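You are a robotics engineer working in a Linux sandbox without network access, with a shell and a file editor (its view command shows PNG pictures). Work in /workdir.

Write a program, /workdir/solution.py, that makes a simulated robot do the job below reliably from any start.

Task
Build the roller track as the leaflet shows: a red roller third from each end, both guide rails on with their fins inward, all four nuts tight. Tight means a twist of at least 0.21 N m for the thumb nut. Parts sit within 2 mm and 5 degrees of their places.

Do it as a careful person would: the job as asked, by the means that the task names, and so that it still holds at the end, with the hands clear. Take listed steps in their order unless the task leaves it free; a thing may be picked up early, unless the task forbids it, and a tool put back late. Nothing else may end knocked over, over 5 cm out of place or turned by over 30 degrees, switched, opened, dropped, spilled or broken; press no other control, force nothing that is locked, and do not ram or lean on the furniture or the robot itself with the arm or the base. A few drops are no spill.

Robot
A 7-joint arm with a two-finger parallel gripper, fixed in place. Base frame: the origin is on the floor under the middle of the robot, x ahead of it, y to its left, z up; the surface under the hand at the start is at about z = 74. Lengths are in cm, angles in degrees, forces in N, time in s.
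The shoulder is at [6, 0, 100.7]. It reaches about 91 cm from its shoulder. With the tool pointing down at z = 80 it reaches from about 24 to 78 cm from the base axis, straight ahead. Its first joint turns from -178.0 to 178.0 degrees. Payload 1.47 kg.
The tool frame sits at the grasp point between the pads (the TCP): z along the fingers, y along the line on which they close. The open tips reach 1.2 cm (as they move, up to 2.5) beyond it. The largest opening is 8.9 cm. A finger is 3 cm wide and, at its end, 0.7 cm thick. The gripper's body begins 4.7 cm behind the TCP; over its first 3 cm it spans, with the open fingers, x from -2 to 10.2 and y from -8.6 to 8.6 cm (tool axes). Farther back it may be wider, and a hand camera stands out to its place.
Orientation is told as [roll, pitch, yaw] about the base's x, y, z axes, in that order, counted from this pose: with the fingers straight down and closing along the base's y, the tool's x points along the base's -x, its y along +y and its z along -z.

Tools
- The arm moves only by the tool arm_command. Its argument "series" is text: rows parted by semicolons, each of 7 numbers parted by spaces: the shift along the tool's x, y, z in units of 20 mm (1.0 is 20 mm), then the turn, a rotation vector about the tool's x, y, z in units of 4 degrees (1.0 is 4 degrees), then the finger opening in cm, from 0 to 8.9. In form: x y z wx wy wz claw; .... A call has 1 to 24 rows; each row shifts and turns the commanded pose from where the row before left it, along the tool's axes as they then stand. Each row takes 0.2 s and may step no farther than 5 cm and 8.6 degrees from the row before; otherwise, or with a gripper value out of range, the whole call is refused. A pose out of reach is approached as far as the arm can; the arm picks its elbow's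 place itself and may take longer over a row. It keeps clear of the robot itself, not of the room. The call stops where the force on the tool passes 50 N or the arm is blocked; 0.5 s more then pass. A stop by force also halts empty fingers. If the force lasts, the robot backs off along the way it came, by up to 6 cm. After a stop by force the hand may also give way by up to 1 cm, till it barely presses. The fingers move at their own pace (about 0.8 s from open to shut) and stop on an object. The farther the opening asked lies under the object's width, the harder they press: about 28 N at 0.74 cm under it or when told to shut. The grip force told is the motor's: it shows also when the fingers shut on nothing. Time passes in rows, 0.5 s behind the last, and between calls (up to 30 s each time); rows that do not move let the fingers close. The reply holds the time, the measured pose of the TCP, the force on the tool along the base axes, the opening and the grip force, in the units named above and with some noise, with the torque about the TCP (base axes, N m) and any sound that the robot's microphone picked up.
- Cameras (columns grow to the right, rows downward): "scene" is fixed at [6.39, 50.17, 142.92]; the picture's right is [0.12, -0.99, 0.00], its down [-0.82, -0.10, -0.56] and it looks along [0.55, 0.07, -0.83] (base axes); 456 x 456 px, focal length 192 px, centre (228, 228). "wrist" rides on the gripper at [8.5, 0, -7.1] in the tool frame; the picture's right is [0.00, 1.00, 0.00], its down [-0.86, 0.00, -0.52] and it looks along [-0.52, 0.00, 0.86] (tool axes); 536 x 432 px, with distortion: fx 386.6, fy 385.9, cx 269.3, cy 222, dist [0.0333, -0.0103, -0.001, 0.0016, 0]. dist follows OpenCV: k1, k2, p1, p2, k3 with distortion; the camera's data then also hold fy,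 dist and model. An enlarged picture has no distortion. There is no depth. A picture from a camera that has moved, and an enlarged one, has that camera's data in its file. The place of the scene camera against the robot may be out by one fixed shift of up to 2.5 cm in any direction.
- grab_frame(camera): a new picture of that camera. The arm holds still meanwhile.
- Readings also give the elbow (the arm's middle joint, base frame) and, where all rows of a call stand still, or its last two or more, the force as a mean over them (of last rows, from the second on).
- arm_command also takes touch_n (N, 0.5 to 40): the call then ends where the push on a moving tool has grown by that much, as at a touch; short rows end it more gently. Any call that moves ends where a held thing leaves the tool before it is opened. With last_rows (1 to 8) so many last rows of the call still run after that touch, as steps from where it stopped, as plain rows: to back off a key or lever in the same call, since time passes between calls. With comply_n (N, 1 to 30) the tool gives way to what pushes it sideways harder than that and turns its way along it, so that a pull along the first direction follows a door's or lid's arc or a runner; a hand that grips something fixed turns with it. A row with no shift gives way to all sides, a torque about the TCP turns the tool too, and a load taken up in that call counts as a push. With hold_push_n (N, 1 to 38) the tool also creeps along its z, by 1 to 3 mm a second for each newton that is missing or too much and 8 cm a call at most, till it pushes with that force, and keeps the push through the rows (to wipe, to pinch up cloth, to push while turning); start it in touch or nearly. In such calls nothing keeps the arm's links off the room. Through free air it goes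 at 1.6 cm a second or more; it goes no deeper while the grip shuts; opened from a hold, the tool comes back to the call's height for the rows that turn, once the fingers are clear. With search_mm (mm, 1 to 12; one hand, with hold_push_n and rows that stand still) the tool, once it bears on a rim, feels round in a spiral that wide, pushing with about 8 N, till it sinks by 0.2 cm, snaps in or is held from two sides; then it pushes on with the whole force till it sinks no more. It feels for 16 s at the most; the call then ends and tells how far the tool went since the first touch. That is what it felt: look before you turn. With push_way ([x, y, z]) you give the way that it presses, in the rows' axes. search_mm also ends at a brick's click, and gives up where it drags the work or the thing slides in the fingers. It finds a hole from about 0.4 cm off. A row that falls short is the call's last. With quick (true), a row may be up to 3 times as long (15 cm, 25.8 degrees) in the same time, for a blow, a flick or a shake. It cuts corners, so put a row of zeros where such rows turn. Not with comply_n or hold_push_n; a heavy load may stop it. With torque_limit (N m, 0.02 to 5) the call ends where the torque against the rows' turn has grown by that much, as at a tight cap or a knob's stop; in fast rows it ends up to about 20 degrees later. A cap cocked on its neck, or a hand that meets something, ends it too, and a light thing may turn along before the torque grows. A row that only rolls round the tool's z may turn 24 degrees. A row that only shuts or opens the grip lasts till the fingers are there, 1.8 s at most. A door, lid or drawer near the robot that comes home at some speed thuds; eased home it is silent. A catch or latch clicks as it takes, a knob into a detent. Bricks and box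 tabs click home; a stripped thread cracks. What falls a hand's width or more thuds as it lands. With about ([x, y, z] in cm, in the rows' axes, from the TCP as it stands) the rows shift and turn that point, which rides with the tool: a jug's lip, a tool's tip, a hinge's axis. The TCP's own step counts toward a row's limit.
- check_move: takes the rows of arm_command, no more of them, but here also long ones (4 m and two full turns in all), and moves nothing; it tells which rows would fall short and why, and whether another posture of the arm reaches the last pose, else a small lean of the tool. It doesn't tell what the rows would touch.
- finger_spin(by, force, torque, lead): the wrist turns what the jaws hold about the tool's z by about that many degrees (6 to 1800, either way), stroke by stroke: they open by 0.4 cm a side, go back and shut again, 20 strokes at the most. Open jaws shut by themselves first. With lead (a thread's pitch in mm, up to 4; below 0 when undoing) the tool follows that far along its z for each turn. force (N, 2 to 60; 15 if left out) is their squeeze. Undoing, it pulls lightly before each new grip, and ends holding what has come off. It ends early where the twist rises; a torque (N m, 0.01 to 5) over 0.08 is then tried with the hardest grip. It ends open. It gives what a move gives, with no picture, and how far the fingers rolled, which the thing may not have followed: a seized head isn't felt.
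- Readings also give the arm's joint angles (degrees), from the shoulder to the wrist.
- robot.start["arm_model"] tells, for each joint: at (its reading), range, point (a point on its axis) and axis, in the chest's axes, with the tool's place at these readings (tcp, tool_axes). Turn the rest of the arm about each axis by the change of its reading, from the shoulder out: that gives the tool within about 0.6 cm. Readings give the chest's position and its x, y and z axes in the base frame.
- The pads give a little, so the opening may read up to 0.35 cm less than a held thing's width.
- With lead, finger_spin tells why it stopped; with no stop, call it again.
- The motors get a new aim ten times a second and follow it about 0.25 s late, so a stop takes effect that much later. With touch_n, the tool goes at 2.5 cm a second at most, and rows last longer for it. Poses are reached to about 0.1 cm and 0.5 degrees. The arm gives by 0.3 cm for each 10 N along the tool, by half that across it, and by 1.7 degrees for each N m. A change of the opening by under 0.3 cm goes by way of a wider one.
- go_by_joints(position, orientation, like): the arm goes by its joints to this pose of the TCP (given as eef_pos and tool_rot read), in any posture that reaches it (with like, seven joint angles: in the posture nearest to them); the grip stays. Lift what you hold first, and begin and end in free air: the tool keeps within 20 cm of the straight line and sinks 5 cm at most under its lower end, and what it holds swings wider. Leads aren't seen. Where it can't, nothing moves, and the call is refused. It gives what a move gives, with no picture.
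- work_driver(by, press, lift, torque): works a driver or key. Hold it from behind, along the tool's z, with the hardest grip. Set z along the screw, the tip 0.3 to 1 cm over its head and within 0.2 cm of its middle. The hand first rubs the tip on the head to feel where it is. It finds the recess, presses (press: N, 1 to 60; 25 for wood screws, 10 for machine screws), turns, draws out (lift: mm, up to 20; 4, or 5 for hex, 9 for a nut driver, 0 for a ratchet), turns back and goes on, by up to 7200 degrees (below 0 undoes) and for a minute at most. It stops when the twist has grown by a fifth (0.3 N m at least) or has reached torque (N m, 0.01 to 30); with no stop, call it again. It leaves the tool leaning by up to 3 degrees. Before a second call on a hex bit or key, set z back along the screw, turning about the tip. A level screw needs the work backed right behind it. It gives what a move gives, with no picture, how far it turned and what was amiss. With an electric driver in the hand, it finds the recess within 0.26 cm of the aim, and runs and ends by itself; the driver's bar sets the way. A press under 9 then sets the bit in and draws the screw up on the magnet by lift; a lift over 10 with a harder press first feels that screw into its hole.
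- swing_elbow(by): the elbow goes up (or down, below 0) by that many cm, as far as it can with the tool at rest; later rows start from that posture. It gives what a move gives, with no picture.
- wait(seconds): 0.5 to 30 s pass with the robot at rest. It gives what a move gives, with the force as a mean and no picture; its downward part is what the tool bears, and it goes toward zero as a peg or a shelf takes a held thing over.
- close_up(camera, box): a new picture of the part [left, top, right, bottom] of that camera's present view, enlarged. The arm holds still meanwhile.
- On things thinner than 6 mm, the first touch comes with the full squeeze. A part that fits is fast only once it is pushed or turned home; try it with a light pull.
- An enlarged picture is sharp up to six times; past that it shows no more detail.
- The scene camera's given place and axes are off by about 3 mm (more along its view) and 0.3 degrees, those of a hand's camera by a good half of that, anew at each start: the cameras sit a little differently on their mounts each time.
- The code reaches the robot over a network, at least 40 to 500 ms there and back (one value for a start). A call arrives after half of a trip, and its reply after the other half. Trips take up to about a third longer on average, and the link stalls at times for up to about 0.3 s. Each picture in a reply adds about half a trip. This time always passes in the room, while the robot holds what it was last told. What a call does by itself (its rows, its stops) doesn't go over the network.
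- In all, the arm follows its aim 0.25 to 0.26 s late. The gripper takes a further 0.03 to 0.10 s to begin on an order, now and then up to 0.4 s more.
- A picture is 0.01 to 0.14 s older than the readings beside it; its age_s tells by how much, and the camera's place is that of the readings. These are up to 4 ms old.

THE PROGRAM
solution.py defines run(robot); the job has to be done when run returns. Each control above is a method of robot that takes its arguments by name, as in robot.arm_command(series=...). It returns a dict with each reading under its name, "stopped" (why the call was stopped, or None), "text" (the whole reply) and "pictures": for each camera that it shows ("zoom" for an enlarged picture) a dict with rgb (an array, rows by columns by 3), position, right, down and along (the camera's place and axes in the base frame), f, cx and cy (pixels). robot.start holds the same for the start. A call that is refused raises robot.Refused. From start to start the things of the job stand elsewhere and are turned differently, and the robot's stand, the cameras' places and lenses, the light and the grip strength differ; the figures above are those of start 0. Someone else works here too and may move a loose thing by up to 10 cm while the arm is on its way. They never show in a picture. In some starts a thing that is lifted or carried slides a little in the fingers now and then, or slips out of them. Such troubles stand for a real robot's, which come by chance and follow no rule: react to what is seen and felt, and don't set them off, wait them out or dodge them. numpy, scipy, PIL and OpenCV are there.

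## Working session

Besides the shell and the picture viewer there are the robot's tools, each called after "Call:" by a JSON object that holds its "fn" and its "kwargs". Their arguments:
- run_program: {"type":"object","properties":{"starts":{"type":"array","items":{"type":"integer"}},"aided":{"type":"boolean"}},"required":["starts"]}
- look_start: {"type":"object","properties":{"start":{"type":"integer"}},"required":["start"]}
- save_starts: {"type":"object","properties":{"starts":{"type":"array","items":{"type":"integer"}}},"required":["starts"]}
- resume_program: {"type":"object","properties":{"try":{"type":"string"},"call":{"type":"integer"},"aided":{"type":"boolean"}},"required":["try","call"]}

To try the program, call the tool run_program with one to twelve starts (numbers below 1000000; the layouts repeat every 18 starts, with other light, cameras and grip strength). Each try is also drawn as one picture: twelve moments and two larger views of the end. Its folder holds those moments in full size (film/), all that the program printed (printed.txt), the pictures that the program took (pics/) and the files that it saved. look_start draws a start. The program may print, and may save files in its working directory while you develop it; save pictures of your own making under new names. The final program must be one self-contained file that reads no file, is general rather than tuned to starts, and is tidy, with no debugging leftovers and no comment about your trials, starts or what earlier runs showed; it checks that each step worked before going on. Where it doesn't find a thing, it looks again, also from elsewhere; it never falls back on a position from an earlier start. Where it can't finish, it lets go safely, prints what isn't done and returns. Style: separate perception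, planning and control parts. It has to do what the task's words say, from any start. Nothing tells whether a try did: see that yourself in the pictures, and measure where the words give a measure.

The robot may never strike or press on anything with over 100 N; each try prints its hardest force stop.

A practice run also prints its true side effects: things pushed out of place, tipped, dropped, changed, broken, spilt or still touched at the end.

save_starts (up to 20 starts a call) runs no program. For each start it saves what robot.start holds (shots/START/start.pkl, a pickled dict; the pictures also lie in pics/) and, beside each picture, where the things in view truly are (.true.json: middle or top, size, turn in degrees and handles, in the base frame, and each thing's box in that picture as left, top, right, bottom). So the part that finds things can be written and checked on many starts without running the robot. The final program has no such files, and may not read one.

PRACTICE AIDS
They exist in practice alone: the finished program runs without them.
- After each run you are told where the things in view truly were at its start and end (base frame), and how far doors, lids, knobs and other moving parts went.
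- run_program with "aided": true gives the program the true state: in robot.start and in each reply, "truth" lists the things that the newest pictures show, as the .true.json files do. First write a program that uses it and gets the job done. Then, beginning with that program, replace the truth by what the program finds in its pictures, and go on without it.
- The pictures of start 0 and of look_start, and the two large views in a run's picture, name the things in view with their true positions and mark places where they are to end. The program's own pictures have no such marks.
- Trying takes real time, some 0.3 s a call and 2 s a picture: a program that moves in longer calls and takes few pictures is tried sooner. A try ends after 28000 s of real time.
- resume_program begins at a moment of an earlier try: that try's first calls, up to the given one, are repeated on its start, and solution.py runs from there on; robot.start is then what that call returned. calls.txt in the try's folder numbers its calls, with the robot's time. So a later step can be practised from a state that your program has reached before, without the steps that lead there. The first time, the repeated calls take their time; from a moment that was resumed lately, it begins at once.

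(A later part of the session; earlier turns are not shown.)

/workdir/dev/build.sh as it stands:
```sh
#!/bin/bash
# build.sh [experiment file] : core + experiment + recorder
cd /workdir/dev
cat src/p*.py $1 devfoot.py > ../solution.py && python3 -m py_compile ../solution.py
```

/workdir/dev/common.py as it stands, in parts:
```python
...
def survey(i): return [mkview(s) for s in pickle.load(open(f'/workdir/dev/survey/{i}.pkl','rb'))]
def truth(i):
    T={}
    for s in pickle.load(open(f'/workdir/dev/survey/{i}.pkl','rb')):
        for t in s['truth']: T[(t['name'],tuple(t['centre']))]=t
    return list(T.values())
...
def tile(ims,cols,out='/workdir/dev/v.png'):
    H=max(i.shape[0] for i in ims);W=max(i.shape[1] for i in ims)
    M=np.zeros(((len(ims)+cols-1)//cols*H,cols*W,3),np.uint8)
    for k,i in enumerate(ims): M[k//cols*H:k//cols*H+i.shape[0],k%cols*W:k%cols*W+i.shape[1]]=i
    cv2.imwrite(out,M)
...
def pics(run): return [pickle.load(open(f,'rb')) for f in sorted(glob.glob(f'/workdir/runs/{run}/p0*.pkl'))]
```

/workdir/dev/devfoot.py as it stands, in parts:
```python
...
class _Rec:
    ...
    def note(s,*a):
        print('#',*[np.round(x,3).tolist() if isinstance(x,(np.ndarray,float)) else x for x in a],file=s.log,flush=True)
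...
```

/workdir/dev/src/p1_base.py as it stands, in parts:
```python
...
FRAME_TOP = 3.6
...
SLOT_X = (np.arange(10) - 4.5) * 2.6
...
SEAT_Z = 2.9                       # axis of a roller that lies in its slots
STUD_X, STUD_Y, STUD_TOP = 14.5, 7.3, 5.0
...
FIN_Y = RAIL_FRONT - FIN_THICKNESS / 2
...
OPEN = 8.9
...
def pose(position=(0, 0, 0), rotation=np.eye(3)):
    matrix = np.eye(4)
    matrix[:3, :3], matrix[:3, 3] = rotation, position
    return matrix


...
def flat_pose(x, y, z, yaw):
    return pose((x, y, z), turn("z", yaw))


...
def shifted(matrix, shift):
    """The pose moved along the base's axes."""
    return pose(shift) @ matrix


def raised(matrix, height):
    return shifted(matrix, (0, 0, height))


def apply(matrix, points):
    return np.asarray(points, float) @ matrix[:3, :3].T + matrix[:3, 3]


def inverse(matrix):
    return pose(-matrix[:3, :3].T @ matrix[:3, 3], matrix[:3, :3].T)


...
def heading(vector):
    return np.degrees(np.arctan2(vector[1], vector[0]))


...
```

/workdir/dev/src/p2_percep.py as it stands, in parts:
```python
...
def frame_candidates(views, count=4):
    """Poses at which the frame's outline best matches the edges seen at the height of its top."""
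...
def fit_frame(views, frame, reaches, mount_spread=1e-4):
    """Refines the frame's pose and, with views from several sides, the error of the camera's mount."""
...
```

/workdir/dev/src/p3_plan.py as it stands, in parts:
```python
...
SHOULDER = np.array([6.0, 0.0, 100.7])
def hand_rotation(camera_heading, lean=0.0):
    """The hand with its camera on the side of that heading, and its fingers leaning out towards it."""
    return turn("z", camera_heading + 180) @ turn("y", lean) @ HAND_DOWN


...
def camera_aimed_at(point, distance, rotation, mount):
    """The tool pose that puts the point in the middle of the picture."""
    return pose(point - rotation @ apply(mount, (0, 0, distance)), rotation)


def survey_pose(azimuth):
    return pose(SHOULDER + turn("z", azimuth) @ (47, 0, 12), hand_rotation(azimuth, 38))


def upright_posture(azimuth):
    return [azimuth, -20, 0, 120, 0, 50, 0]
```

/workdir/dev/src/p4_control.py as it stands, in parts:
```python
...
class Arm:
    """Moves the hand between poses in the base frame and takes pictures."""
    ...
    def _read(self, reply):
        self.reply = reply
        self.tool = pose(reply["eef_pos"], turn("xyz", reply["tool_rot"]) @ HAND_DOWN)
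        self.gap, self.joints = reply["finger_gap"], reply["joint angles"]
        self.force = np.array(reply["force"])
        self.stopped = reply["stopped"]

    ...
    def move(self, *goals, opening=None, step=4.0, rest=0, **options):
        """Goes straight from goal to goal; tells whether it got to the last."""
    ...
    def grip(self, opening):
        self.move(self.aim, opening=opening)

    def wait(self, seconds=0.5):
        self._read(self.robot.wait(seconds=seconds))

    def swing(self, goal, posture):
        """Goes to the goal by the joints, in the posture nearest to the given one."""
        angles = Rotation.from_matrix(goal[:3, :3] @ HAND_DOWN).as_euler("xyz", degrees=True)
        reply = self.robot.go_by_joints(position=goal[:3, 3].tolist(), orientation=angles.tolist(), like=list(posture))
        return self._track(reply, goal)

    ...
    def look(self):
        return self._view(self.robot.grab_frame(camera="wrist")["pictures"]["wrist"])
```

```bash
cd /workdir/dev; cat geo.py; ls ../runs; ls ../runs/011_start17 ../runs/011_start17/film; python3 -c "
from common import *
for t in truth(2): print(t)
"; nproc; free -g
```

```text
import numpy as np, cv2, json
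def load(path):
    d=json.load(open(path+'.json')); d['rgb']=cv2.imread(path+'.png')[:,:,::-1].copy(); return d
def KR(p):
    R=np.array([p['right'],p['down'],p['along']],float)
    u,s,vt=np.linalg.svd(R); R=u@vt
    K=np.array([[p['f'],0,p['cx']],[0,p.get('fy',p['f']),p['cy']],[0,0,1.]])
    return K,R,np.array(p['position'],float),np.array(p.get('dist',[0]*5),float)
def proj(p,X):
    K,R,C,d=KR(p); X=np.asarray(X,float).reshape(-1,3)
    return cv2.projectPoints((X-C)@R.T,np.zeros(3),np.zeros(3),K,d)[0].reshape(-1,2)
def ray(p,uv):
    K,R,C,d=KR(p); n=cv2.undistortPoints(np.asarray(uv,float).reshape(-1,1,2),K,d).reshape(-1,2)
    return C,np.c_[n,np.ones(len(n))]@R
def onz(p,uv,z):
    C,D=ray(p,uv); return C+D*((z-C[2])/D[:,2])[:,None]
def tri(obs):
    A=np.zeros((3,3));b=np.zeros(3)
    for p,uv in obs:
        C,D=ray(p,uv);d=D[0]/np.linalg.norm(D[0]);M=np.eye(3)-np.outer(d,d);A+=M;b+=M@C
    return np.linalg.solve(A,b)
002_start1
003_start2
004_start2
005_start2
006_start2
007_start2
008_start0
008_start1
008_start2
008_start3
008_start4
008_start5
008_start6
008_start7
008_start8
009_start10
009_start11
009_start12
009_start13
009_start14
009_start15
009_start16
009_start17
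009_start9
010_start2
010_start6
011_start17
../runs/011_start17:
calls.txt
film
film.png
log.txt
p0003.pkl
p0006.pkl
p0009.pkl
p0012.pkl
p0015.pkl
p0163.pkl
p0167.pkl
p0169.pkl
p0173.pkl
pics
printed.txt
solution.py

../runs/011_start17/film:
00_0s.png
01_20s.png
02_35s.png
03_46s.png
04_62s.png
05_78s.png
06_94s.png
07_111s.png
08_131s.png
09_147s.png
10_173s.png
11_198s.png
{'name': 'roller', 'centre': [39.8, 27.8, 75.6], 'size': [1.4, 12.9, 1.4], 'yaw': -89.0, 'tilt': 10, 'foot_top_z': [74.8, 76.4]}
{'name': 'roller', 'centre': [39.8, 24.5, 75.6], 'size': [1.4, 12.9, 1.4], 'yaw': -89.0, 'tilt': 10, 'foot_top_z': [74.8, 76.4]}
{'name': 'brake roller', 'centre': [39.9, 14.6, 75.6], 'size': [1.4, 12.9, 1.4], 'yaw': -89.0, 'tilt': 10, 'foot_top_z': [74.8, 76.4]}
{'name': 'roller', 'centre': [39.8, 21.2, 75.6], 'size': [1.4, 12.9, 1.4], 'yaw': -89.0, 'tilt': 10, 'foot_top_z': [74.8, 76.4]}
{'name': 'roller', 'centre': [39.9, 17.9, 75.6], 'size': [1.4, 12.9, 1.4], 'yaw': -89.0, 'tilt': 10, 'foot_top_z': [74.8, 76.4]}
{'name': 'roller', 'centre': [34.5, -30.2, 75.6], 'size': [1.4, 12.9, 1.4], 'yaw': -92.0, 'tilt': 10, 'foot_top_z': [74.8, 76.4]}
{'name': 'roller', 'centre': [34.4, -33.4, 75.6], 'size': [1.4, 12.9, 1.4], 'yaw': -92.0, 'tilt': 10, 'foot_top_z': [74.8, 76.4]}
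{'name': 'brake roller', 'centre': [34.6, -26.9, 75.6], 'size': [1.4, 12.9, 1.4], 'yaw': -92.0, 'tilt': 10, 'foot_top_z': [74.8, 76.4]}
{'name': 'roller', 'centre': [34.2, -36.7, 75.6], 'size': [1.4, 12.9, 1.4], 'yaw': -92.0, 'tilt': 10, 'foot_top_z': [74.8, 76.4]}
{'name': 'roller', 'centre': [34.1, -40.1, 75.6], 'size': [1.4, 12.9, 1.4], 'yaw': -92.0, 'tilt': 10, 'foot_top_z': [74.8, 76.4]}
{'name': 'guide rail', 'centre': [56.2, -4.5, 75.1], 'size': [31.6, 2.4, 2.3], 'yaw': -83.0, 'tilt': 0, 'foot_top_z': [74.0, 76.3]}
{'name': 'guide rail', 'centre': [62.7, -5.0, 75.1], 'size': [31.6, 2.4, 2.3], 'yaw': 90.0, 'tilt': 0, 'foot_top_z': [74.0, 76.3]}
{'name': 'thumb nut', 'centre': [44.8, -29.0, 74.7], 'size': [2.8, 2.8, 1.4], 'yaw': -120.0, 'tilt': 0, 'foot_top_z': [74.0, 75.4]}
{'name': 'thumb nut', 'centre': [61.4, -44.3, 74.7], 'size': [2.8, 2.8, 1.4], 'yaw': -136.0, 'tilt': 0, 'foot_top_z': [74.0, 75.4]}
{'name': 'thumb nut', 'centre': [55.4, 24.4, 74.7], 'size': [2.8, 2.8, 1.4], 'yaw': 31.0, 'tilt': 0, 'foot_top_z': [74.0, 75.4]}
{'name': 'thumb nut', 'centre': [53.9, 19.1, 74.7], 'size': [2.8, 2.8, 1.4], 'yaw': 100.0, 'tilt': 0, 'foot_top_z': [74.0, 75.4]}
{'name': 'roller rest', 'centre': [34.4, -33.5, 74.9], 'size': [16.4, 13.2, 1.9], 'yaw': -92.0, 'tilt': 0, 'foot_top_z': [74.0, 75.9]}
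2
               total        used        free      shared  buff/cache   available
Mem:               3           0           3           0           0           3
Swap:              0           0           0
```

View /workdir/start0/pics/000_scene.png

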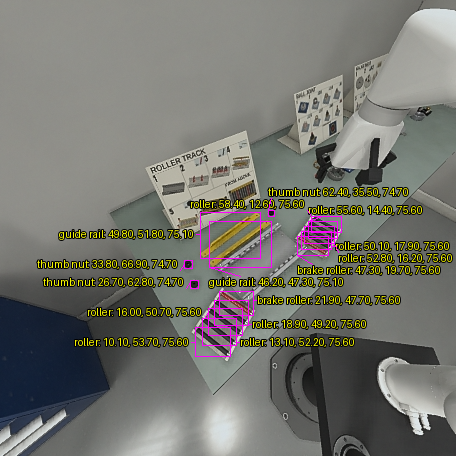

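```bash
cd /workdir/dev; python3 -c "
from common import *
ims=[]
for i in (0,2,11):
    for v in survey(i): ims.append(np.uint8(v.rgb[:,:,::-1]))
tile([cv2.resize(i,None,fx=.85,fy=.85,interpolation=cv2.INTER_AREA) for i in ims],4)
"
```

```text
(no output)
```

View /workdir/dev/v.png

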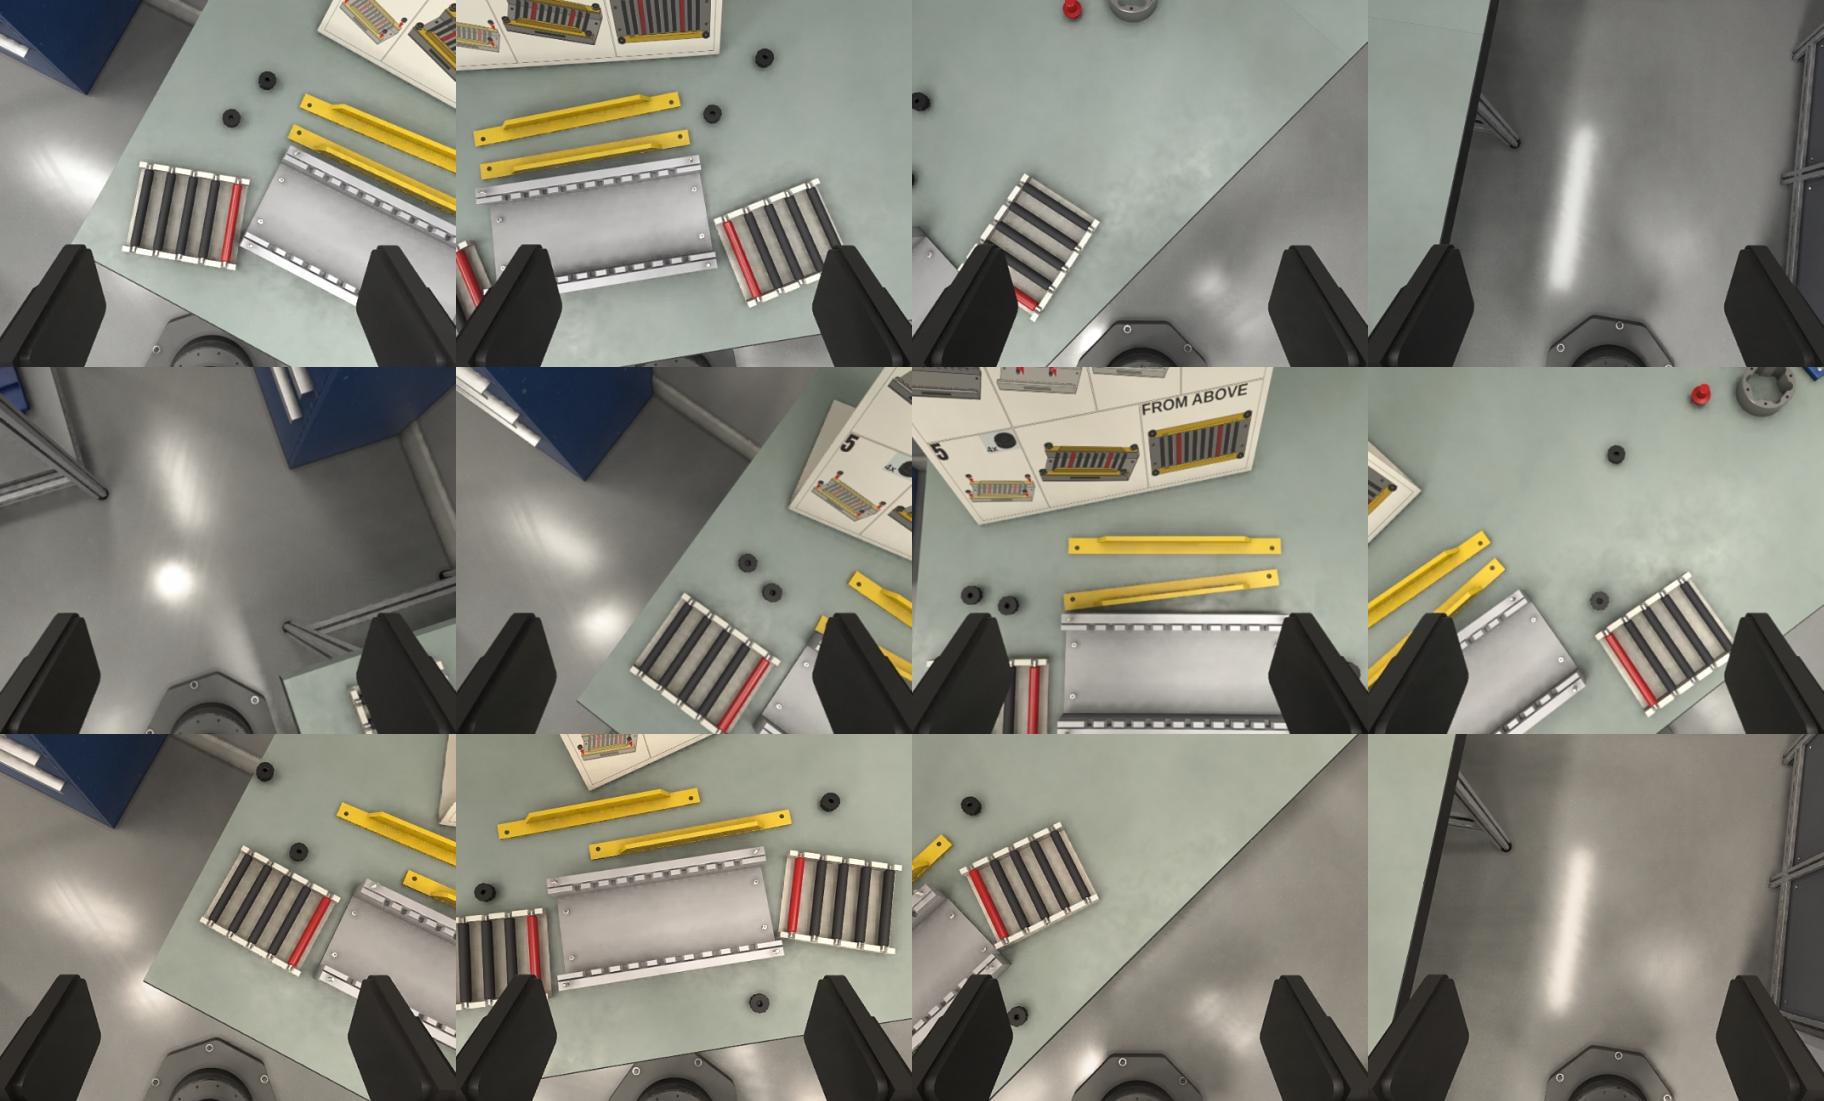

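```bash
cd /workdir/dev; cat > x_m.py <<'EOF'

def run(robot):
    arm=Arm(robot)
    arm.swing(survey_pose(-5),upright_posture(-5)); arm.wait()
    V=[arm.look()]
    frame,_,fit=fit_frame(V,frame_candidates(V)[0],[4,2,1.5])
    if frame[:2,1]@(frame[:2,3]-SHOULDER[:2])<0: frame=frame@flat_pose(0,0,0,180)
    az=heading(frame[:,1]); V=[]
    for h,lean,d in [(0,25,32),(80,0,28),(0,0,28),(-80,0,28)]:
        arm.move(camera_aimed_at(apply(frame,(0,3,FRAME_TOP)),d,hand_rotation(az+h,lean),arm.mount)); arm.wait(); V.append(arm.look())
    frame,arm.correction,fit=fit_frame(V,frame,[10,5,2,1.5],0.25); REC.note(frame[:3,3],heading(frame[:,0]),fit)
    _pk.dump((frame,arm.correction),open('cal.pkl','wb'))
    def settle(goal):
        arm.move(goal,rest=1)
        for k in range(4):
            e=goal[:3,3]-arm.tool[:3,3]
            if np.linalg.norm(e[:2])<0.04: break
            arm.move(shifted(arm.aim,e),rest=1)
    # roller
    g=pose((39.9,14.6,75.6+1.9),hand_rotation(1))
    arm.move(camera_aimed_at(np.array([39.9,14.6,75.6]),25,hand_rotation(20,10),arm.mount)); arm.wait(); arm.look()
    settle(raised(g,7)); arm.look(); arm.grip(2.6); arm.look()
    settle(raised(g,1.8)); arm.move(g,step=0.5,touch_n=5); arm.grip(0); arm.look(); arm.move(raised(g,7)); arm.look()
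    t=pose(apply(frame,(SLOT_X[2],0,SEAT_Z+1.9)),hand_rotation(az))
    arm.move(raised(t,5.5)); settle(raised(t,2)); arm.look()
    arm.move(raised(arm.aim,-2.5),step=0.2,touch_n=3); REC.note('roller z',apply(inverse(frame),arm.tool[:3,3])); arm.look()
    arm.grip(1.9); arm.move(raised(arm.aim,5)); arm.grip(OPEN); arm.look()
    # rail: far one, centre 62.7,-5, yaw 90, fin at +x
    arm.move(camera_aimed_at(np.array([60,-5,75.]),30,hand_rotation(-5,25),arm.mount)); arm.wait(); arm.look()
    g=pose((62.7+1.2-0.325,-5+3,74+0.7+2.5),hand_rotation(90))
    arm.move(raised(g,7)); settle(raised(g,7)); arm.look(); arm.grip(3.0); 
    settle(raised(g,2.2)); arm.move(g,step=0.5,touch_n=5); arm.grip(0); arm.look(); arm.move(raised(g,7)); arm.wait(1); arm.look()
    t=pose(apply(frame,(-3,-STUD_Y+FIN_Y,FRAME_TOP+0.7+2.5)),hand_rotation(az+90))
    arm.move(raised(t,3.4)); settle(raised(t,1.8)); arm.look()
    arm.move(raised(arm.aim,-2.3),step=0.15,touch_n=3); REC.note('rail z',apply(inverse(frame),arm.tool[:3,3])); arm.look()
    arm.grip(1.6); arm.move(raised(arm.aim,5)); arm.grip(OPEN); 
    arm.move(camera_aimed_at(apply(frame,(0,-5,FRAME_TOP)),30,hand_rotation(az,0),arm.mount)); arm.wait(); arm.look()
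    # nut
    g=pose((55.4,24.4,74+0.25+2.5),hand_rotation(26))
    arm.move(camera_aimed_at(np.array([55.4,24.4,75]),22,hand_rotation(26,20),arm.mount)); arm.wait(); arm.look()
    settle(raised(g,6)); arm.look(); arm.grip(4.2); settle(raised(g,1.8)); arm.move(g,step=0.5,touch_n=5); arm.grip(0); arm.look(); arm.move(raised(g,7)); arm.wait(1); arm.look()
    t=pose(apply(frame,(-STUD_X,STUD_Y,STUD_TOP+0.25+2.5)),hand_rotation(az))
    arm.move(raised(t,2)); settle(raised(t,0.6)); arm.look()
    arm.move(raised(arm.aim,-1.5),step=0.15,touch_n=3); REC.note('nut z',apply(inverse(frame),arm.tool[:3,3])); arm.look()
    for k in range(4):
        r=robot.finger_spin(by=1800,torque=0.3,lead=1.0); arm._read(r); arm.aim=arm.tool.copy(); print(r['text']); arm.look()
        if r['stopped']: break
    arm.opening=4.2; arm.move(raised(arm.aim,6)); arm.look()
EOF
./build.sh x_m.py
```

```text
(no output)
```

Call:
{"fn": "run_program", "kwargs": {"starts": [2], "aided": true}}

```text
start 2: the program ran to its end; ended at 305 s after 115 calls; force stops 0; side effects: none; picture: runs/012_start2/film.png
truly, at the start (base frame, cm): roller middle [39.8, 27.8, 75.6], turned -89.0 degrees; roller middle [39.8, 24.5, 75.6], turned -89.0 degrees; brake roller middle [39.9, 14.6, 75.6], turned -89.0 degrees; roller middle [39.8, 21.2, 75.6], turned -89.0 degrees; roller middle [39.9, 17.9, 75.6], turned -89.0 degrees; roller middle [34.5, -30.2, 75.6], turned -92.0 degrees; roller middle [34.4, -33.4, 75.6], turned -92.0 degrees; brake roller middle [34.6, -26.9, 75.6], turned -92.0 degrees; roller middle [34.2, -36.7, 75.6], turned -92.0 degrees; roller middle [34.1, -40.1, 75.6], turned -92.0 degrees; guide rail middle [56.2, -4.5, 75.1], turned -83.0 degrees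; guide rail middle [62.7, -5.0, 75.1], turned 90.0 degrees; thumb nut middle [55.4, 24.4, 74.7], turned 31.0 degrees; thumb nut middle [53.9, 19.1, 74.7], turned 100.0 degrees; thumb nut middle [44.8, -29.0, 74.7], turned -120.0 degrees; thumb nut middle [61.4, -44.3, 74.7], turned -136.0 degrees
truly, at the end (base frame, cm): roller middle [39.7, 27.8, 75.6], turned -89.0 degrees; roller middle [39.8, 24.5, 75.6], turned -89.0 degrees; brake roller middle [44.8, 1.5, 76.8], turned -90.0 degrees; roller middle [39.8, 21.2, 75.6], turned -89.0 degrees; roller middle [39.9, 17.9, 75.6], turned -89.0 degrees; roller middle [34.5, -30.2, 75.6], turned -92.0 degrees; roller middle [34.4, -33.4, 75.6], turned -92.0 degrees; brake roller middle [34.6, -26.9, 75.6], turned -92.0 degrees; roller middle [34.2, -36.7, 75.6], turned -92.0 degrees; roller middle [34.1, -40.1, 75.6], turned -92.0 degrees; guide rail middle [56.2, -4.5, 75.1], turned -83.0 degrees; guide rail middle [37.8, -5.0, 78.8], turned 90.0 degrees; thumb nut middle [52.1, 9.5, 78.8], turned 6.0 degrees; thumb nut middle [53.9, 19.1, 74.7], turned 100.0 degrees; thumb nut middle [44.8, -29.0, 74.7], turned -120.0 degrees; thumb nut middle [61.4, -44.3, 74.7], turned -136.0 degrees
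t: 199.9
eef_pos: [52.0, 9.47, 81.38]
tool_rot: [-0.7, 0.7, 30.1]
force: [-0.8, -0.5, 0.5]
mean force: [0.04, -0.05, -0.06]
ft_torque: [0.01, -0.02, -0.01]
finger_gap: 4.16
finger_force: 0.2
joint angles: [29.1, 14.3, -17.3, 127.4, 5.2, 39.4, 158.1]
elbow: [17.25, 4.51, 128.08]
chest position: [0.0, -0.0, 100.7]
chest axes: [[1.0, 0.0, 0.0], [0.0, 1.0, 0.0], [0.0, 0.0, 1.0]]
fingers rolled: 1050.0
strokes: 7
t: 260.1
eef_pos: [52.13, 9.47, 81.2]
tool_rot: [0.4, 1.0, 29.7]
force: [-0.1, -0.6, 0.3]
mean force: [0.14, -0.04, -0.17]
ft_torque: [0.0, -0.01, 0.0]
finger_gap: 4.12
finger_force: 0.0
joint angles: [27.5, 15.0, -16.1, 126.5, 6.5, 40.3, 157.2]
elbow: [17.56, 4.17, 127.98]
chest position: [0.0, -0.0, 100.7]
chest axes: [[1.0, 0.0, 0.0], [0.0, 1.0, 0.0], [0.0, 0.0, 1.0]]
fingers rolled: 900.0
strokes: 6
t: 302.6
eef_pos: [52.12, 9.49, 81.17]
tool_rot: [-0.6, -0.1, -78.9]
force: [-0.3, -0.4, 0.2]
mean force: [-0.21, -0.17, 0.13]
ft_torque: [0.0, 0.01, 0.0]
finger_gap: 4.07
finger_force: 0.0
joint angles: [-4.9, 14.8, 16.7, 127.0, -6.8, 39.5, -84.5]
elbow: [18.38, 0.42, 127.77]
chest position: [0.0, -0.0, 100.7]
chest axes: [[1.0, 0.0, 0.0], [0.0, 1.0, 0.0], [0.0, 0.0, 1.0]]
fingers rolled: 208.0
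strokes: 5
stopped: the twist at the wrist rose to the torque asked for
```

```bash
cd /workdir/dev; sed -n '18,200p' ../runs/012_start2/log.txt | cut -c1-230; python3 -c "
from common import *
P=pics('012_start2')[5:]
ims=[]
for s in P:
    im=s['pic']['rgb'][:,:,::-1].copy(); cv2.putText(im,str(s['n']),(5,20),0,.7,(255,0,255),2); ims.append(cv2.resize(im,None,fx=.6,fy=.6,interpolation=cv2.INTER_AREA))
tile(ims,6)"
```

```text
17 wait 1 {'seconds': 0.5} t 27.9 [41.53, 15.31, 90.5] [0.2, 9.9, -160.0] F [0.5, -0.2, 0.4] T [0.03, 0.0, -0.01] g 8.88 0.0 J [45, -19, -21, 149, -12, 40, 13]  {'mean force': [0.12, -0.02, 0.05]}
18 grab_frame {'camera': 'wrist'} 
19 arm_co 4  t 30.1 [39.78, 14.43, 84.5] [0.0, 0.3, -178.8] F [0.8, -0.6, 0.1] T [-0.04, -0.01, 0.01] g 8.88 0.1 J [44, -9, -21, 148, -5, 40, 26]  
20 arm_co 2  t 31.3 [39.91, 14.67, 84.54] [0.0, 0.2, -178.8] F [0.7, 0.0, -0.1] T [0.03, 0.02, -0.03] g 8.88 0.0 J [44, -8, -20, 148, -5, 40, 26]  
21 arm_co 2  t 32.4 [39.9, 14.66, 84.54] [0.0, 0.2, -178.8] F [-0.5, 0.2, 0.2] T [0.01, 0.04, -0.03] g 8.88 0.0 J [44, -8, -20, 148, -5, 40, 26]  
22 arm_co 2  t 33.6 [40.02, 14.6, 84.43] [0.0, 0.2, -178.8] F [-0.7, -0.3, -0.4] T [-0.02, 0.0, 0.0] g 8.88 0.1 J [44, -8, -21, 148, -4, 40, 26]  
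23 arm_co 2  t 34.8 [39.85, 14.57, 84.51] [0.0, 0.3, -178.8] F [0.2, -0.1, 0.3] T [0.01, -0.03, 0.0] g 8.88 0.1 J [44, -8, -20, 148, -5, 40, 26]  
24 grab_frame {'camera': 'wrist'} 
25 arm_co 1  t 36.8 [39.85, 14.57, 84.5] [0.0, 0.2, -178.8] F [-0.3, 0.1, 0.6] T [-0.02, 0.0, 0.01] g 2.54 0.0 J [44, -8, -20, 148, -5, 40, 26]  {'mean force': [0.14, 0.17, 0.05]}
26 grab_frame {'camera': 'wrist'} 
27 arm_co 3  t 38.6 [39.98, 14.54, 79.29] [0.2, 0.0, -178.8] F [0.0, 0.6, -0.3] T [0.04, 0.0, -0.02] g 2.54 0.1 J [44, 1, -20, 149, 0, 30, 22]  
28 arm_co 2  t 39.8 [39.85, 14.6, 79.28] [0.1, 0.0, -178.8] F [-0.3, 0.3, 0.1] T [0.01, -0.05, 0.03] g 2.54 0.2 J [44, 1, -20, 150, 0, 30, 22]  
29 arm_co 2  t 40.9 [39.89, 14.6, 79.4] [0.1, 0.0, -178.8] F [0.7, -0.7, 0.2] T [0.0, 0.01, -0.01] g 2.54 0.1 J [44, 1, -20, 150, 0, 30, 22]  
30 arm_co 4 {'touch_n': 5} t 42.5 [39.88, 14.57, 77.44] [0.2, -0.1, -178.9] F [-0.8, -0.3, 0.1] T [0.01, 0.0, 0.03] g 2.54 0.1 J [44, 4, -20, 150, 3, 26, 20]  
31 arm_co 1  t 43.9 [39.9, 14.58, 77.47] [0.2, -0.1, -178.9] F [-0.4, -0.3, 0.0] T [0.01, -0.01, -0.02] g 1.36 28.1 J [44, 4, -20, 150, 3, 26, 20]  {'mean force': [-0.13, -0.1, -0.06]}
32 grab_frame {'camera': 'wrist'} 
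33 arm_co 2  t 45.6 [39.79, 14.6, 84.42] [0.1, 0.0, -178.9] F [0.0, 0.1, -0.4] T [-0.03, 0.02, 0.02] g 1.36 27.6 J [43, -8, -20, 148, -4, 40, 26]  
34 grab_frame {'camera': 'wrist'} 
35 arm_co 4  t 47.8 [44.88, 1.46, 84.18] [-0.1, -0.1, -179.8] F [-0.2, -0.3, -0.6] T [-0.02, 0.01, 0.01] g 1.36 27.7 J [33, -4, -31, 144, -3, 40, 4]  
36 arm_co 2  t 48.9 [44.84, 1.56, 80.66] [-0.1, -0.1, -179.8] F [0.3, -1.0, 0.7] T [0.0, 0.0, 0.0] g 1.36 28.0 J [33, 2, -30, 145, 2, 33, 0]  
37 arm_co 2  t 50.1 [44.83, 1.55, 80.72] [-0.2, -0.1, -179.8] F [0.3, -0.2, -0.2] T [0.02, 0.0, 0.0] g 1.36 27.9 J [33, 2, -30, 145, 2, 33, 0]  
38 arm_co 2  t 51.3 [44.66, 1.43, 80.82] [-0.2, -0.1, -179.8] F [0.3, 0.3, -1.3] T [-0.01, 0.03, 0.01] g 1.36 28.0 J [33, 1, -31, 146, 2, 33, 1]  
39 arm_co 2  t 52.5 [44.7, 1.51, 80.78] [-0.1, -0.1, -179.8] F [-0.3, -0.1, -1.0] T [0.01, 0.03, 0.0] g 1.36 27.5 J [33, 2, -30, 146, 2, 33, 1]  
40 arm_co 2  t 53.6 [44.8, 1.55, 80.8] [-0.1, -0.1, -179.8] F [-0.6, -0.1, 0.8] T [0.0, 0.04, 0.01] g 1.36 28.0 J [33, 2, -30, 145, 2, 33, 1]  
41 grab_frame {'camera': 'wrist'} 
42 arm_co 13 {'touch_n': 3} t 57.4 [44.8, 1.5, 78.67] [-0.1, -0.1, -179.9] F [0.6, -0.5, 0.1] T [0.02, 0.02, -0.05] g 1.36 27.5 J [32, 6, -30, 146, 6, 30, -2] stopped in row 13: the force on the tool changed by as much as was aske
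# roller z [-6.478, 0.03, 4.717]
43 grab_frame {'camera': 'wrist'} 
44 arm_co 1  t 59.0 [44.8, 1.53, 78.66] [-0.1, -0.1, -179.8] F [0.5, 0.4, 0.4] T [0.03, 0.02, -0.02] g 1.86 0.0 J [32, 6, -30, 146, 6, 30, -2]  {'mean force': [-0.11, 0.01, 0.25]}
45 arm_co 2  t 60.2 [44.85, 1.54, 83.66] [-0.1, 0.0, -179.9] F [-0.2, 0.4, -0.4] T [0.0, 0.01, 0.01] g 1.86 0.0 J [32, -3, -30, 144, -2, 39, 4]  
46 arm_co 1  t 61.8 [44.88, 1.55, 83.69] [-0.1, -0.1, -179.9] F [-0.4, 0.0, 0.3] T [-0.04, 0.02, -0.03] g 8.84 0.0 J [32, -3, -30, 144, -2, 39, 4]  {'mean force': [0.45, 0.18, 0.19]}
47 grab_frame {'camera': 'wrist'} 
48 arm_co 5  t 64.0 [58.54, -4.72, 94.74] [0.0, 25.0, 175.1] F [-0.1, 0.0, 0.0] T [0.02, 0.02, -0.03] g 8.84 0.0 J [28, -2, -33, 132, -2, 25, 2]  
49 wait 1 {'seconds': 0.5} t 65.2 [58.52, -4.71, 94.7] [0.1, 25.1, 175.1] F [-0.3, -0.3, 0.3] T [0.0, 0.03, -0.04] g 8.84 0.0 J [28, -2, -33, 132, -3, 24, 2]  {'mean force': [0.03, 0.1, 0.07]}
50 grab_frame {'camera': 'wrist'} 
51 arm_co 13  t 69.0 [63.66, -1.98, 84.27] [0.0, -0.3, -90.1] F [-0.3, -0.3, 0.5] T [-0.03, -0.01, -0.04] g 8.84 0.2 J [16, 30, -21, 100, 12, 53, -100]  
52 arm_co 2  t 70.3 [63.66, -1.93, 84.17] [0.0, -0.3, -90.2] F [0.7, 0.2, -0.7] T [-0.02, -0.01, -0.03] g 8.84 0.1 J [16, 30, -21, 100, 12, 52, -100]  {'mean force': [-0.14, 0.43, -0.1]}
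53 arm_co 2  t 71.5 [63.58, -2.03, 84.26] [0.0, -0.3, -90.2] F [-0.1, -0.3, -0.5] T [-0.01, 0.01, 0.02] g 8.84 0.1 J [16, 30, -21, 100, 12, 52, -100]  
54 grab_frame {'camera': 'wrist'} 
55 arm_co 1  t 73.5 [63.58, -2.03, 84.25] [0.0, -0.3, -90.2] F [1.2, -0.8, -0.8] T [-0.02, 0.0, 0.04] g 2.94 0.0 J [16, 30, -21, 100, 12, 52, -100]  {'mean force': [-0.13, 0.02, 0.12]}
56 arm_co 3  t 74.9 [63.59, -2.14, 79.45] [0.0, -0.3, -90.2] F [0.3, 0.4, -0.3] T [0.01, 0.02, -0.02] g 2.94 0.0 J [15, 34, -19, 102, 14, 47, -101]  
57 arm_co 2  t 76.1 [63.59, -1.87, 79.4] [0.0, -0.3, -90.2] F [-0.2, 0.2, 0.4] T [0.01, -0.01, 0.05] g 2.94 0.2 J [15, 34, -19, 102, 14, 46, -101]  
58 arm_co 2  t 77.3 [63.54, -1.97, 79.38] [0.0, -0.3, -90.2] F [0.3, -0.1, 0.1] T [0.04, 0.03, -0.01] g 2.94 0.1 J [15, 34, -19, 102, 14, 46, -101]  
59 arm_co 2  t 78.5 [63.54, -1.97, 79.37] [0.0, -0.3, -90.2] F [0.4, -0.2, -0.1] T [0.02, 0.02, 0.01] g 2.94 0.0 J [15, 34, -19, 102, 14, 46, -101]  
60 arm_co 2  t 79.7 [63.65, -2.03, 79.46] [0.0, -0.3, -90.2] F [0.0, -0.3, 0.3] T [0.0, 0.0, 0.02] g 2.94 0.0 J [15, 34, -19, 102, 14, 47, -101]  
61 arm_co 5 {'touch_n': 5} t 81.5 [63.61, -2.06, 77.16] [0.0, -0.3, -90.2] F [0.5, -0.3, 0.1] T [-0.03, 0.01, 0.04] g 2.94 0.1 J [15, 37, -19, 102, 16, 44, -102]  
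62 arm_co 1  t 82.9 [63.6, -2.06, 77.15] [0.0, -0.3, -90.2] F [-1.1, 0.0, -0.4] T [-0.19, 0.0, -0.04] g 0.7 27.6 J [15, 37, -19, 102, 16, 44, -102]  {'mean force': [0.09, 0.23, 0.01]}
63 grab_frame {'camera': 'wrist'} 
64 arm_co 2  t 84.6 [63.5, -1.98, 84.24] [-0.1, -0.2, -90.2] F [0.3, 0.1, -1.3] T [0.05, 0.01, -0.03] g 0.7 27.8 J [16, 30, -21, 100, 12, 52, -100]  
65 wait 1 {'seconds': 1} t 86.4 [63.51, -1.98, 84.23] [0.0, -0.2, -90.2] F [-0.2, 0.2, -1.9] T [0.08, 0.0, 0.03] g 0.7 27.6 J [16, 30, -21, 100, 12, 52, -100]  {'mean force': [-0.09, 0.14, -1.74]}
66 grab_frame {'camera': 'wrist'} 
67 arm_co 7  t 89.1 [38.68, -2.07, 84.12] [-0.1, -0.2, -90.2] F [-0.5, -0.9, -1.4] T [0.04, -0.01, 0.01] g 0.7 27.8 J [21, -16, -25, 156, -11, 40, -85]  
68 arm_co 2  t 90.3 [38.68, -1.98, 82.49] [0.0, -0.2, -89.8] F [0.7, 0.0, -2.3] T [0.08, -0.02, -0.01] g 0.7 27.7 J [21, -14, -26, 156, -10, 36, -86]  
69 grab_frame {'camera': 'wrist'} 
70 arm_co 16 {'touch_n': 3} t 92.6 [38.68, -1.98, 82.09] [0.0, -0.2, -89.9] F [0.0, -0.4, -2.3] T [0.05, -0.01, 0.02] g 0.7 27.6 J [21, -13, -26, 157, -10, 35, -86] stopped in row 5: the force on the tool changed by as much as was
# rail z [-3.007, -6.095, 8.137]
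71 grab_frame {'camera': 'wrist'} 
72 arm_co 1  t 94.2 [38.67, -1.98, 82.09] [0.0, -0.2, -89.8] F [-0.1, 0.2, -0.3] T [-0.01, -0.01, 0.01] g 1.57 0.1 J [21, -13, -26, 157, -10, 35, -86]  {'mean force': [-0.1, -0.24, -0.24]}
73 arm_co 2  t 95.4 [38.78, -1.98, 87.18] [0.1, -0.2, -89.8] F [-0.5, -0.6, 0.9] T [0.01, 0.02, -0.01] g 1.57 0.0 J [20, -21, -24, 153, -12, 47, -84]  
74 arm_co 1  t 97.2 [38.78, -1.98, 87.14] [0.0, -0.2, -89.8] F [-0.1, -0.5, -0.9] T [-0.01, 0.03, 0.01] g 8.84 0.1 J [20, -21, -24, 153, -12, 47, -84]  {'mean force': [0.15, -0.08, -0.08]}
75 arm_co 12  t 100.3 [46.66, -4.86, 96.28] [0.0, 0.2, 180.0] F [0.5, 0.1, 0.1] T [-0.02, 0.03, 0.0] g 8.84 0.1 J [8, -12, -14, 130, -3, 61, -4]  
76 wait 1 {'seconds': 0.5} t 101.6 [46.65, -4.88, 96.29] [0.0, 0.2, -179.9] F [0.8, 0.0, 0.4] T [-0.01, 0.01, 0.02] g 8.84 0.0 J [8, -12, -14, 130, -3, 61, -4]  {'mean force': [0.23, 0.09, -0.05]}
77 grab_frame {'camera': 'wrist'} 
78 arm_co 8  t 104.5 [54.16, 23.99, 87.02] [0.1, 20.2, -154.0] F [0.2, -0.1, -0.5] T [-0.03, 0.01, -0.01] g 8.84 0.1 J [24, 10, 2, 130, -2, 20, 2]  
79 wait 1 {'seconds': 0.5} t 105.8 [54.1, 23.98, 86.98] [0.0, 20.2, -154.0] F [-0.5, -0.5, -0.1] T [0.05, 0.01, 0.0] g 8.84 0.1 J [24, 10, 2, 130, -1, 20, 2]  {'mean force': [0.12, 0.11, -0.04]}
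80 grab_frame {'camera': 'wrist'} 
81 arm_co 4  t 107.8 [55.4, 24.47, 82.66] [0.0, 0.1, -154.0] F [-0.1, 0.8, 0.0] T [-0.03, 0.02, -0.02] g 8.84 0.1 J [24, 25, 2, 108, -1, 47, 1]  
82 arm_co 2  t 109.0 [55.47, 24.41, 82.81] [0.0, 0.1, -154.0] F [0.2, 0.4, 0.1] T [0.0, 0.0, -0.04] g 8.84 0.0 J [24, 25, 2, 108, -1, 47, 1]  
83 arm_co 2  t 110.2 [55.31, 24.37, 82.8] [0.0, 0.1, -154.0] F [-0.3, -0.4, 0.9] T [0.03, -0.01, 0.02] g 8.84 0.0 J [24, 25, 2, 108, -1, 47, 1]  
84 arm_co 2  t 111.4 [55.39, 24.28, 82.79] [0.0, 0.1, -154.0] F [-0.6, 0.3, 0.0] T [0.0, 0.0, -0.04] g 8.84 0.0 J [24, 25, 2, 108, -1, 47, 1]  
85 arm_co 2  t 112.5 [55.36, 24.43, 82.69] [0.0, 0.1, -154.0] F [0.5, -0.7, 0.0] T [0.04, 0.0, -0.02] g 8.84 0.0 J [24, 25, 2, 108, -1, 47, 1]  
86 grab_frame {'camera': 'wrist'} 
87 arm_co 1  t 114.3 [55.36, 24.42, 82.7] [0.0, 0.1, -154.0] F [0.7, -0.4, -0.7] T [0.01, -0.02, 0.02] g 4.17 0.0 J [24, 25, 2, 108, -1, 47, 1]  {'mean force': [0.02, 0.09, 0.12]}
88 arm_co 3  t 115.7 [55.47, 24.41, 78.59] [0.0, 0.1, -154.0] F [-0.3, -0.3, 0.0] T [-0.03, 0.04, 0.0] g 4.17 0.1 J [24, 29, 2, 109, -2, 42, 1]  
89 arm_co 2  t 116.9 [55.31, 24.38, 78.57] [0.0, 0.1, -154.0] F [0.8, -0.2, -0.4] T [0.01, -0.01, -0.01] g 4.17 0.1 J [24, 29, 2, 109, -2, 41, 2]  
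90 arm_co 2  t 118.0 [55.44, 24.41, 78.6] [0.0, 0.1, -154.0] F [0.3, 0.1, 0.4] T [0.01, -0.01, -0.01] g 4.17 0.0 J [24, 29, 2, 109, -2, 42, 1]  
91 arm_co 2  t 119.2 [55.4, 24.33, 78.57] [0.0, 0.1, -154.0] F [0.2, 0.8, -0.4] T [-0.03, 0.02, 0.0] g 4.17 0.1 J [24, 29, 2, 109, -2, 42, 1]  
92 arm_co 2  t 120.3 [55.47, 24.42, 78.6] [0.0, 0.1, -154.0] F [-0.4, -0.6, -0.2] T [0.0, 0.01, 0.0] g 4.17 0.1 J [24, 29, 2, 109, -2, 42, 1]  
93 arm_co 4 {'touch_n': 5} t 121.9 [55.37, 24.3, 76.79] [0.0, 0.1, -154.0] F [0.0, 0.3, -0.1] T [0.03, 0.03, 0.0] g 4.17 0.1 J [24, 31, 2, 109, -2, 39, 2]  
94 arm_co 1  t 123.3 [55.35, 24.3, 76.8] [0.0, 0.1, -154.0] F [-0.5, 0.3, 0.8] T [-0.02, 0.02, -0.04] g 2.8 28.3 J [24, 31, 2, 109, -2, 39, 2]  {'mean force': [-0.37, 0.23, 0.35]}
95 grab_frame {'camera': 'wrist'} 
96 arm_co 2  t 125.0 [55.37, 24.46, 83.75] [0.0, 0.1, -154.0] F [-0.3, -0.4, 0.8] T [0.0, 0.01, -0.02] g 2.8 27.8 J [24, 24, 3, 108, -2, 48, 1]  
97 wait 1 {'seconds': 1} t 126.8 [55.38, 24.44, 83.73] [0.0, 0.1, -154.0] F [-0.5, -0.2, 0.3] T [-0.03, 0.0, 0.0] g 2.8 27.9 J [24, 24, 3, 108, -2, 48, 1]  {'mean force': [0.08, 0.09, -0.01]}
98 grab_frame {'camera': 'wrist'} 
99 arm_co 4  t 128.9 [51.95, 9.25, 83.92] [0.0, 0.1, -179.9] F [0.0, -0.9, 0.2] T [0.02, -0.02, -0.01] g 2.8 27.9 J [16, 10, -5, 127, 1, 42, 10]  
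100 arm_co 2  t 130.1 [52.09, 9.3, 82.38] [0.1, -0.1, -179.8] F [1.1, 0.1, 0.4] T [-0.05, -0.02, 0.0] g 2.8 28.0 J [16, 12, -5, 127, 2, 40, 10]  
101 arm_co 2  t 131.3 [52.04, 9.6, 82.3] [0.0, -0.1, -179.8] F [-0.1, -0.9, 0.1] T [0.01, 0.03, -0.03] g 2.8 28.1 J [16, 12, -5, 127, 2, 40, 10]  
102 arm_co 2  t 132.5 [52.12, 9.54, 82.41] [0.0, -0.1, -179.8] F [-0.4, 0.7, -0.5] T [-0.01, 0.03, 0.03] g 2.8 27.7 J [16, 12, -5, 127, 2, 40, 10]  
103 arm_co 2  t 133.7 [51.98, 9.61, 82.24] [0.0, -0.1, -179.8] F [-0.6, -0.4, -0.2] T [-0.01, 0.0, 0.0] g 2.8 27.9 J [16, 12, -5, 128, 2, 40, 10]  
104 arm_co 2  t 134.9 [52.07, 9.53, 82.23] [0.0, -0.1, -179.8] F [-0.6, 0.2, 0.0] T [0.04, 0.05, 0.03] g 2.8 28.1 J [16, 13, -5, 127, 2, 40, 10]  
105 grab_frame {'camera': 'wrist'} 
106 arm_co 10 {'touch_n': 3} t 137.5 [52.11, 9.46, 81.53] [0.0, -0.1, -179.8] F [-1.1, -0.5, 0.1] T [0.12, 0.06, -0.02] g 2.78 27.5 J [16, 14, -5, 128, 2, 39, 10] stopped in row 7: the force on the tool changed by as much as was a
# nut z [-14.427, 7.352, 7.577]
107 grab_frame {'camera': 'wrist'} 
108 finger 1 {'by': 1800, 'torque': 0.3, 'lead': 1.0} t 199.9 [52.0, 9.47, 81.38] [-0.7, 0.7, 30.1] F [-0.8, -0.5, 0.5] T [0.01, -0.02, -0.01] g 4.16 0.2 J [29, 14, -17, 127, 5, 39, 158]  {'mean force': [0.04, -0.05, -0.06], 'fing
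109 grab_frame {'camera': 'wrist'} 
110 finger 1 {'by': 1800, 'torque': 0.3, 'lead': 1.0} t 260.1 [52.13, 9.47, 81.2] [0.4, 1.0, 29.7] F [-0.1, -0.6, 0.3] T [0.0, -0.01, 0.0] g 4.12 0.0 J [28, 15, -16, 126, 6, 40, 157]  {'mean force': [0.14, -0.04, -0.17], 'fingers 
111 grab_frame {'camera': 'wrist'} 
112 finger 1 {'by': 1800, 'torque': 0.3, 'lead': 1.0} t 302.6 [52.12, 9.49, 81.17] [-0.6, -0.1, -78.9] F [-0.3, -0.4, 0.2] T [0.0, 0.01, 0.0] g 4.07 0.0 J [-5, 15, 17, 127, -7, 40, -84] the twist at the wrist rose to the torque as
113 grab_frame {'camera': 'wrist'} 
114 arm_co 2  t 304.6 [52.03, 9.5, 87.12] [-0.6, -0.1, -78.8] F [-0.5, 0.7, 0.5] T [0.02, -0.06, -0.05] g 4.24 0.0 J [-6, 8, 18, 124, -3, 49, -87]  
115 grab_frame {'camera': 'wrist'} 
```

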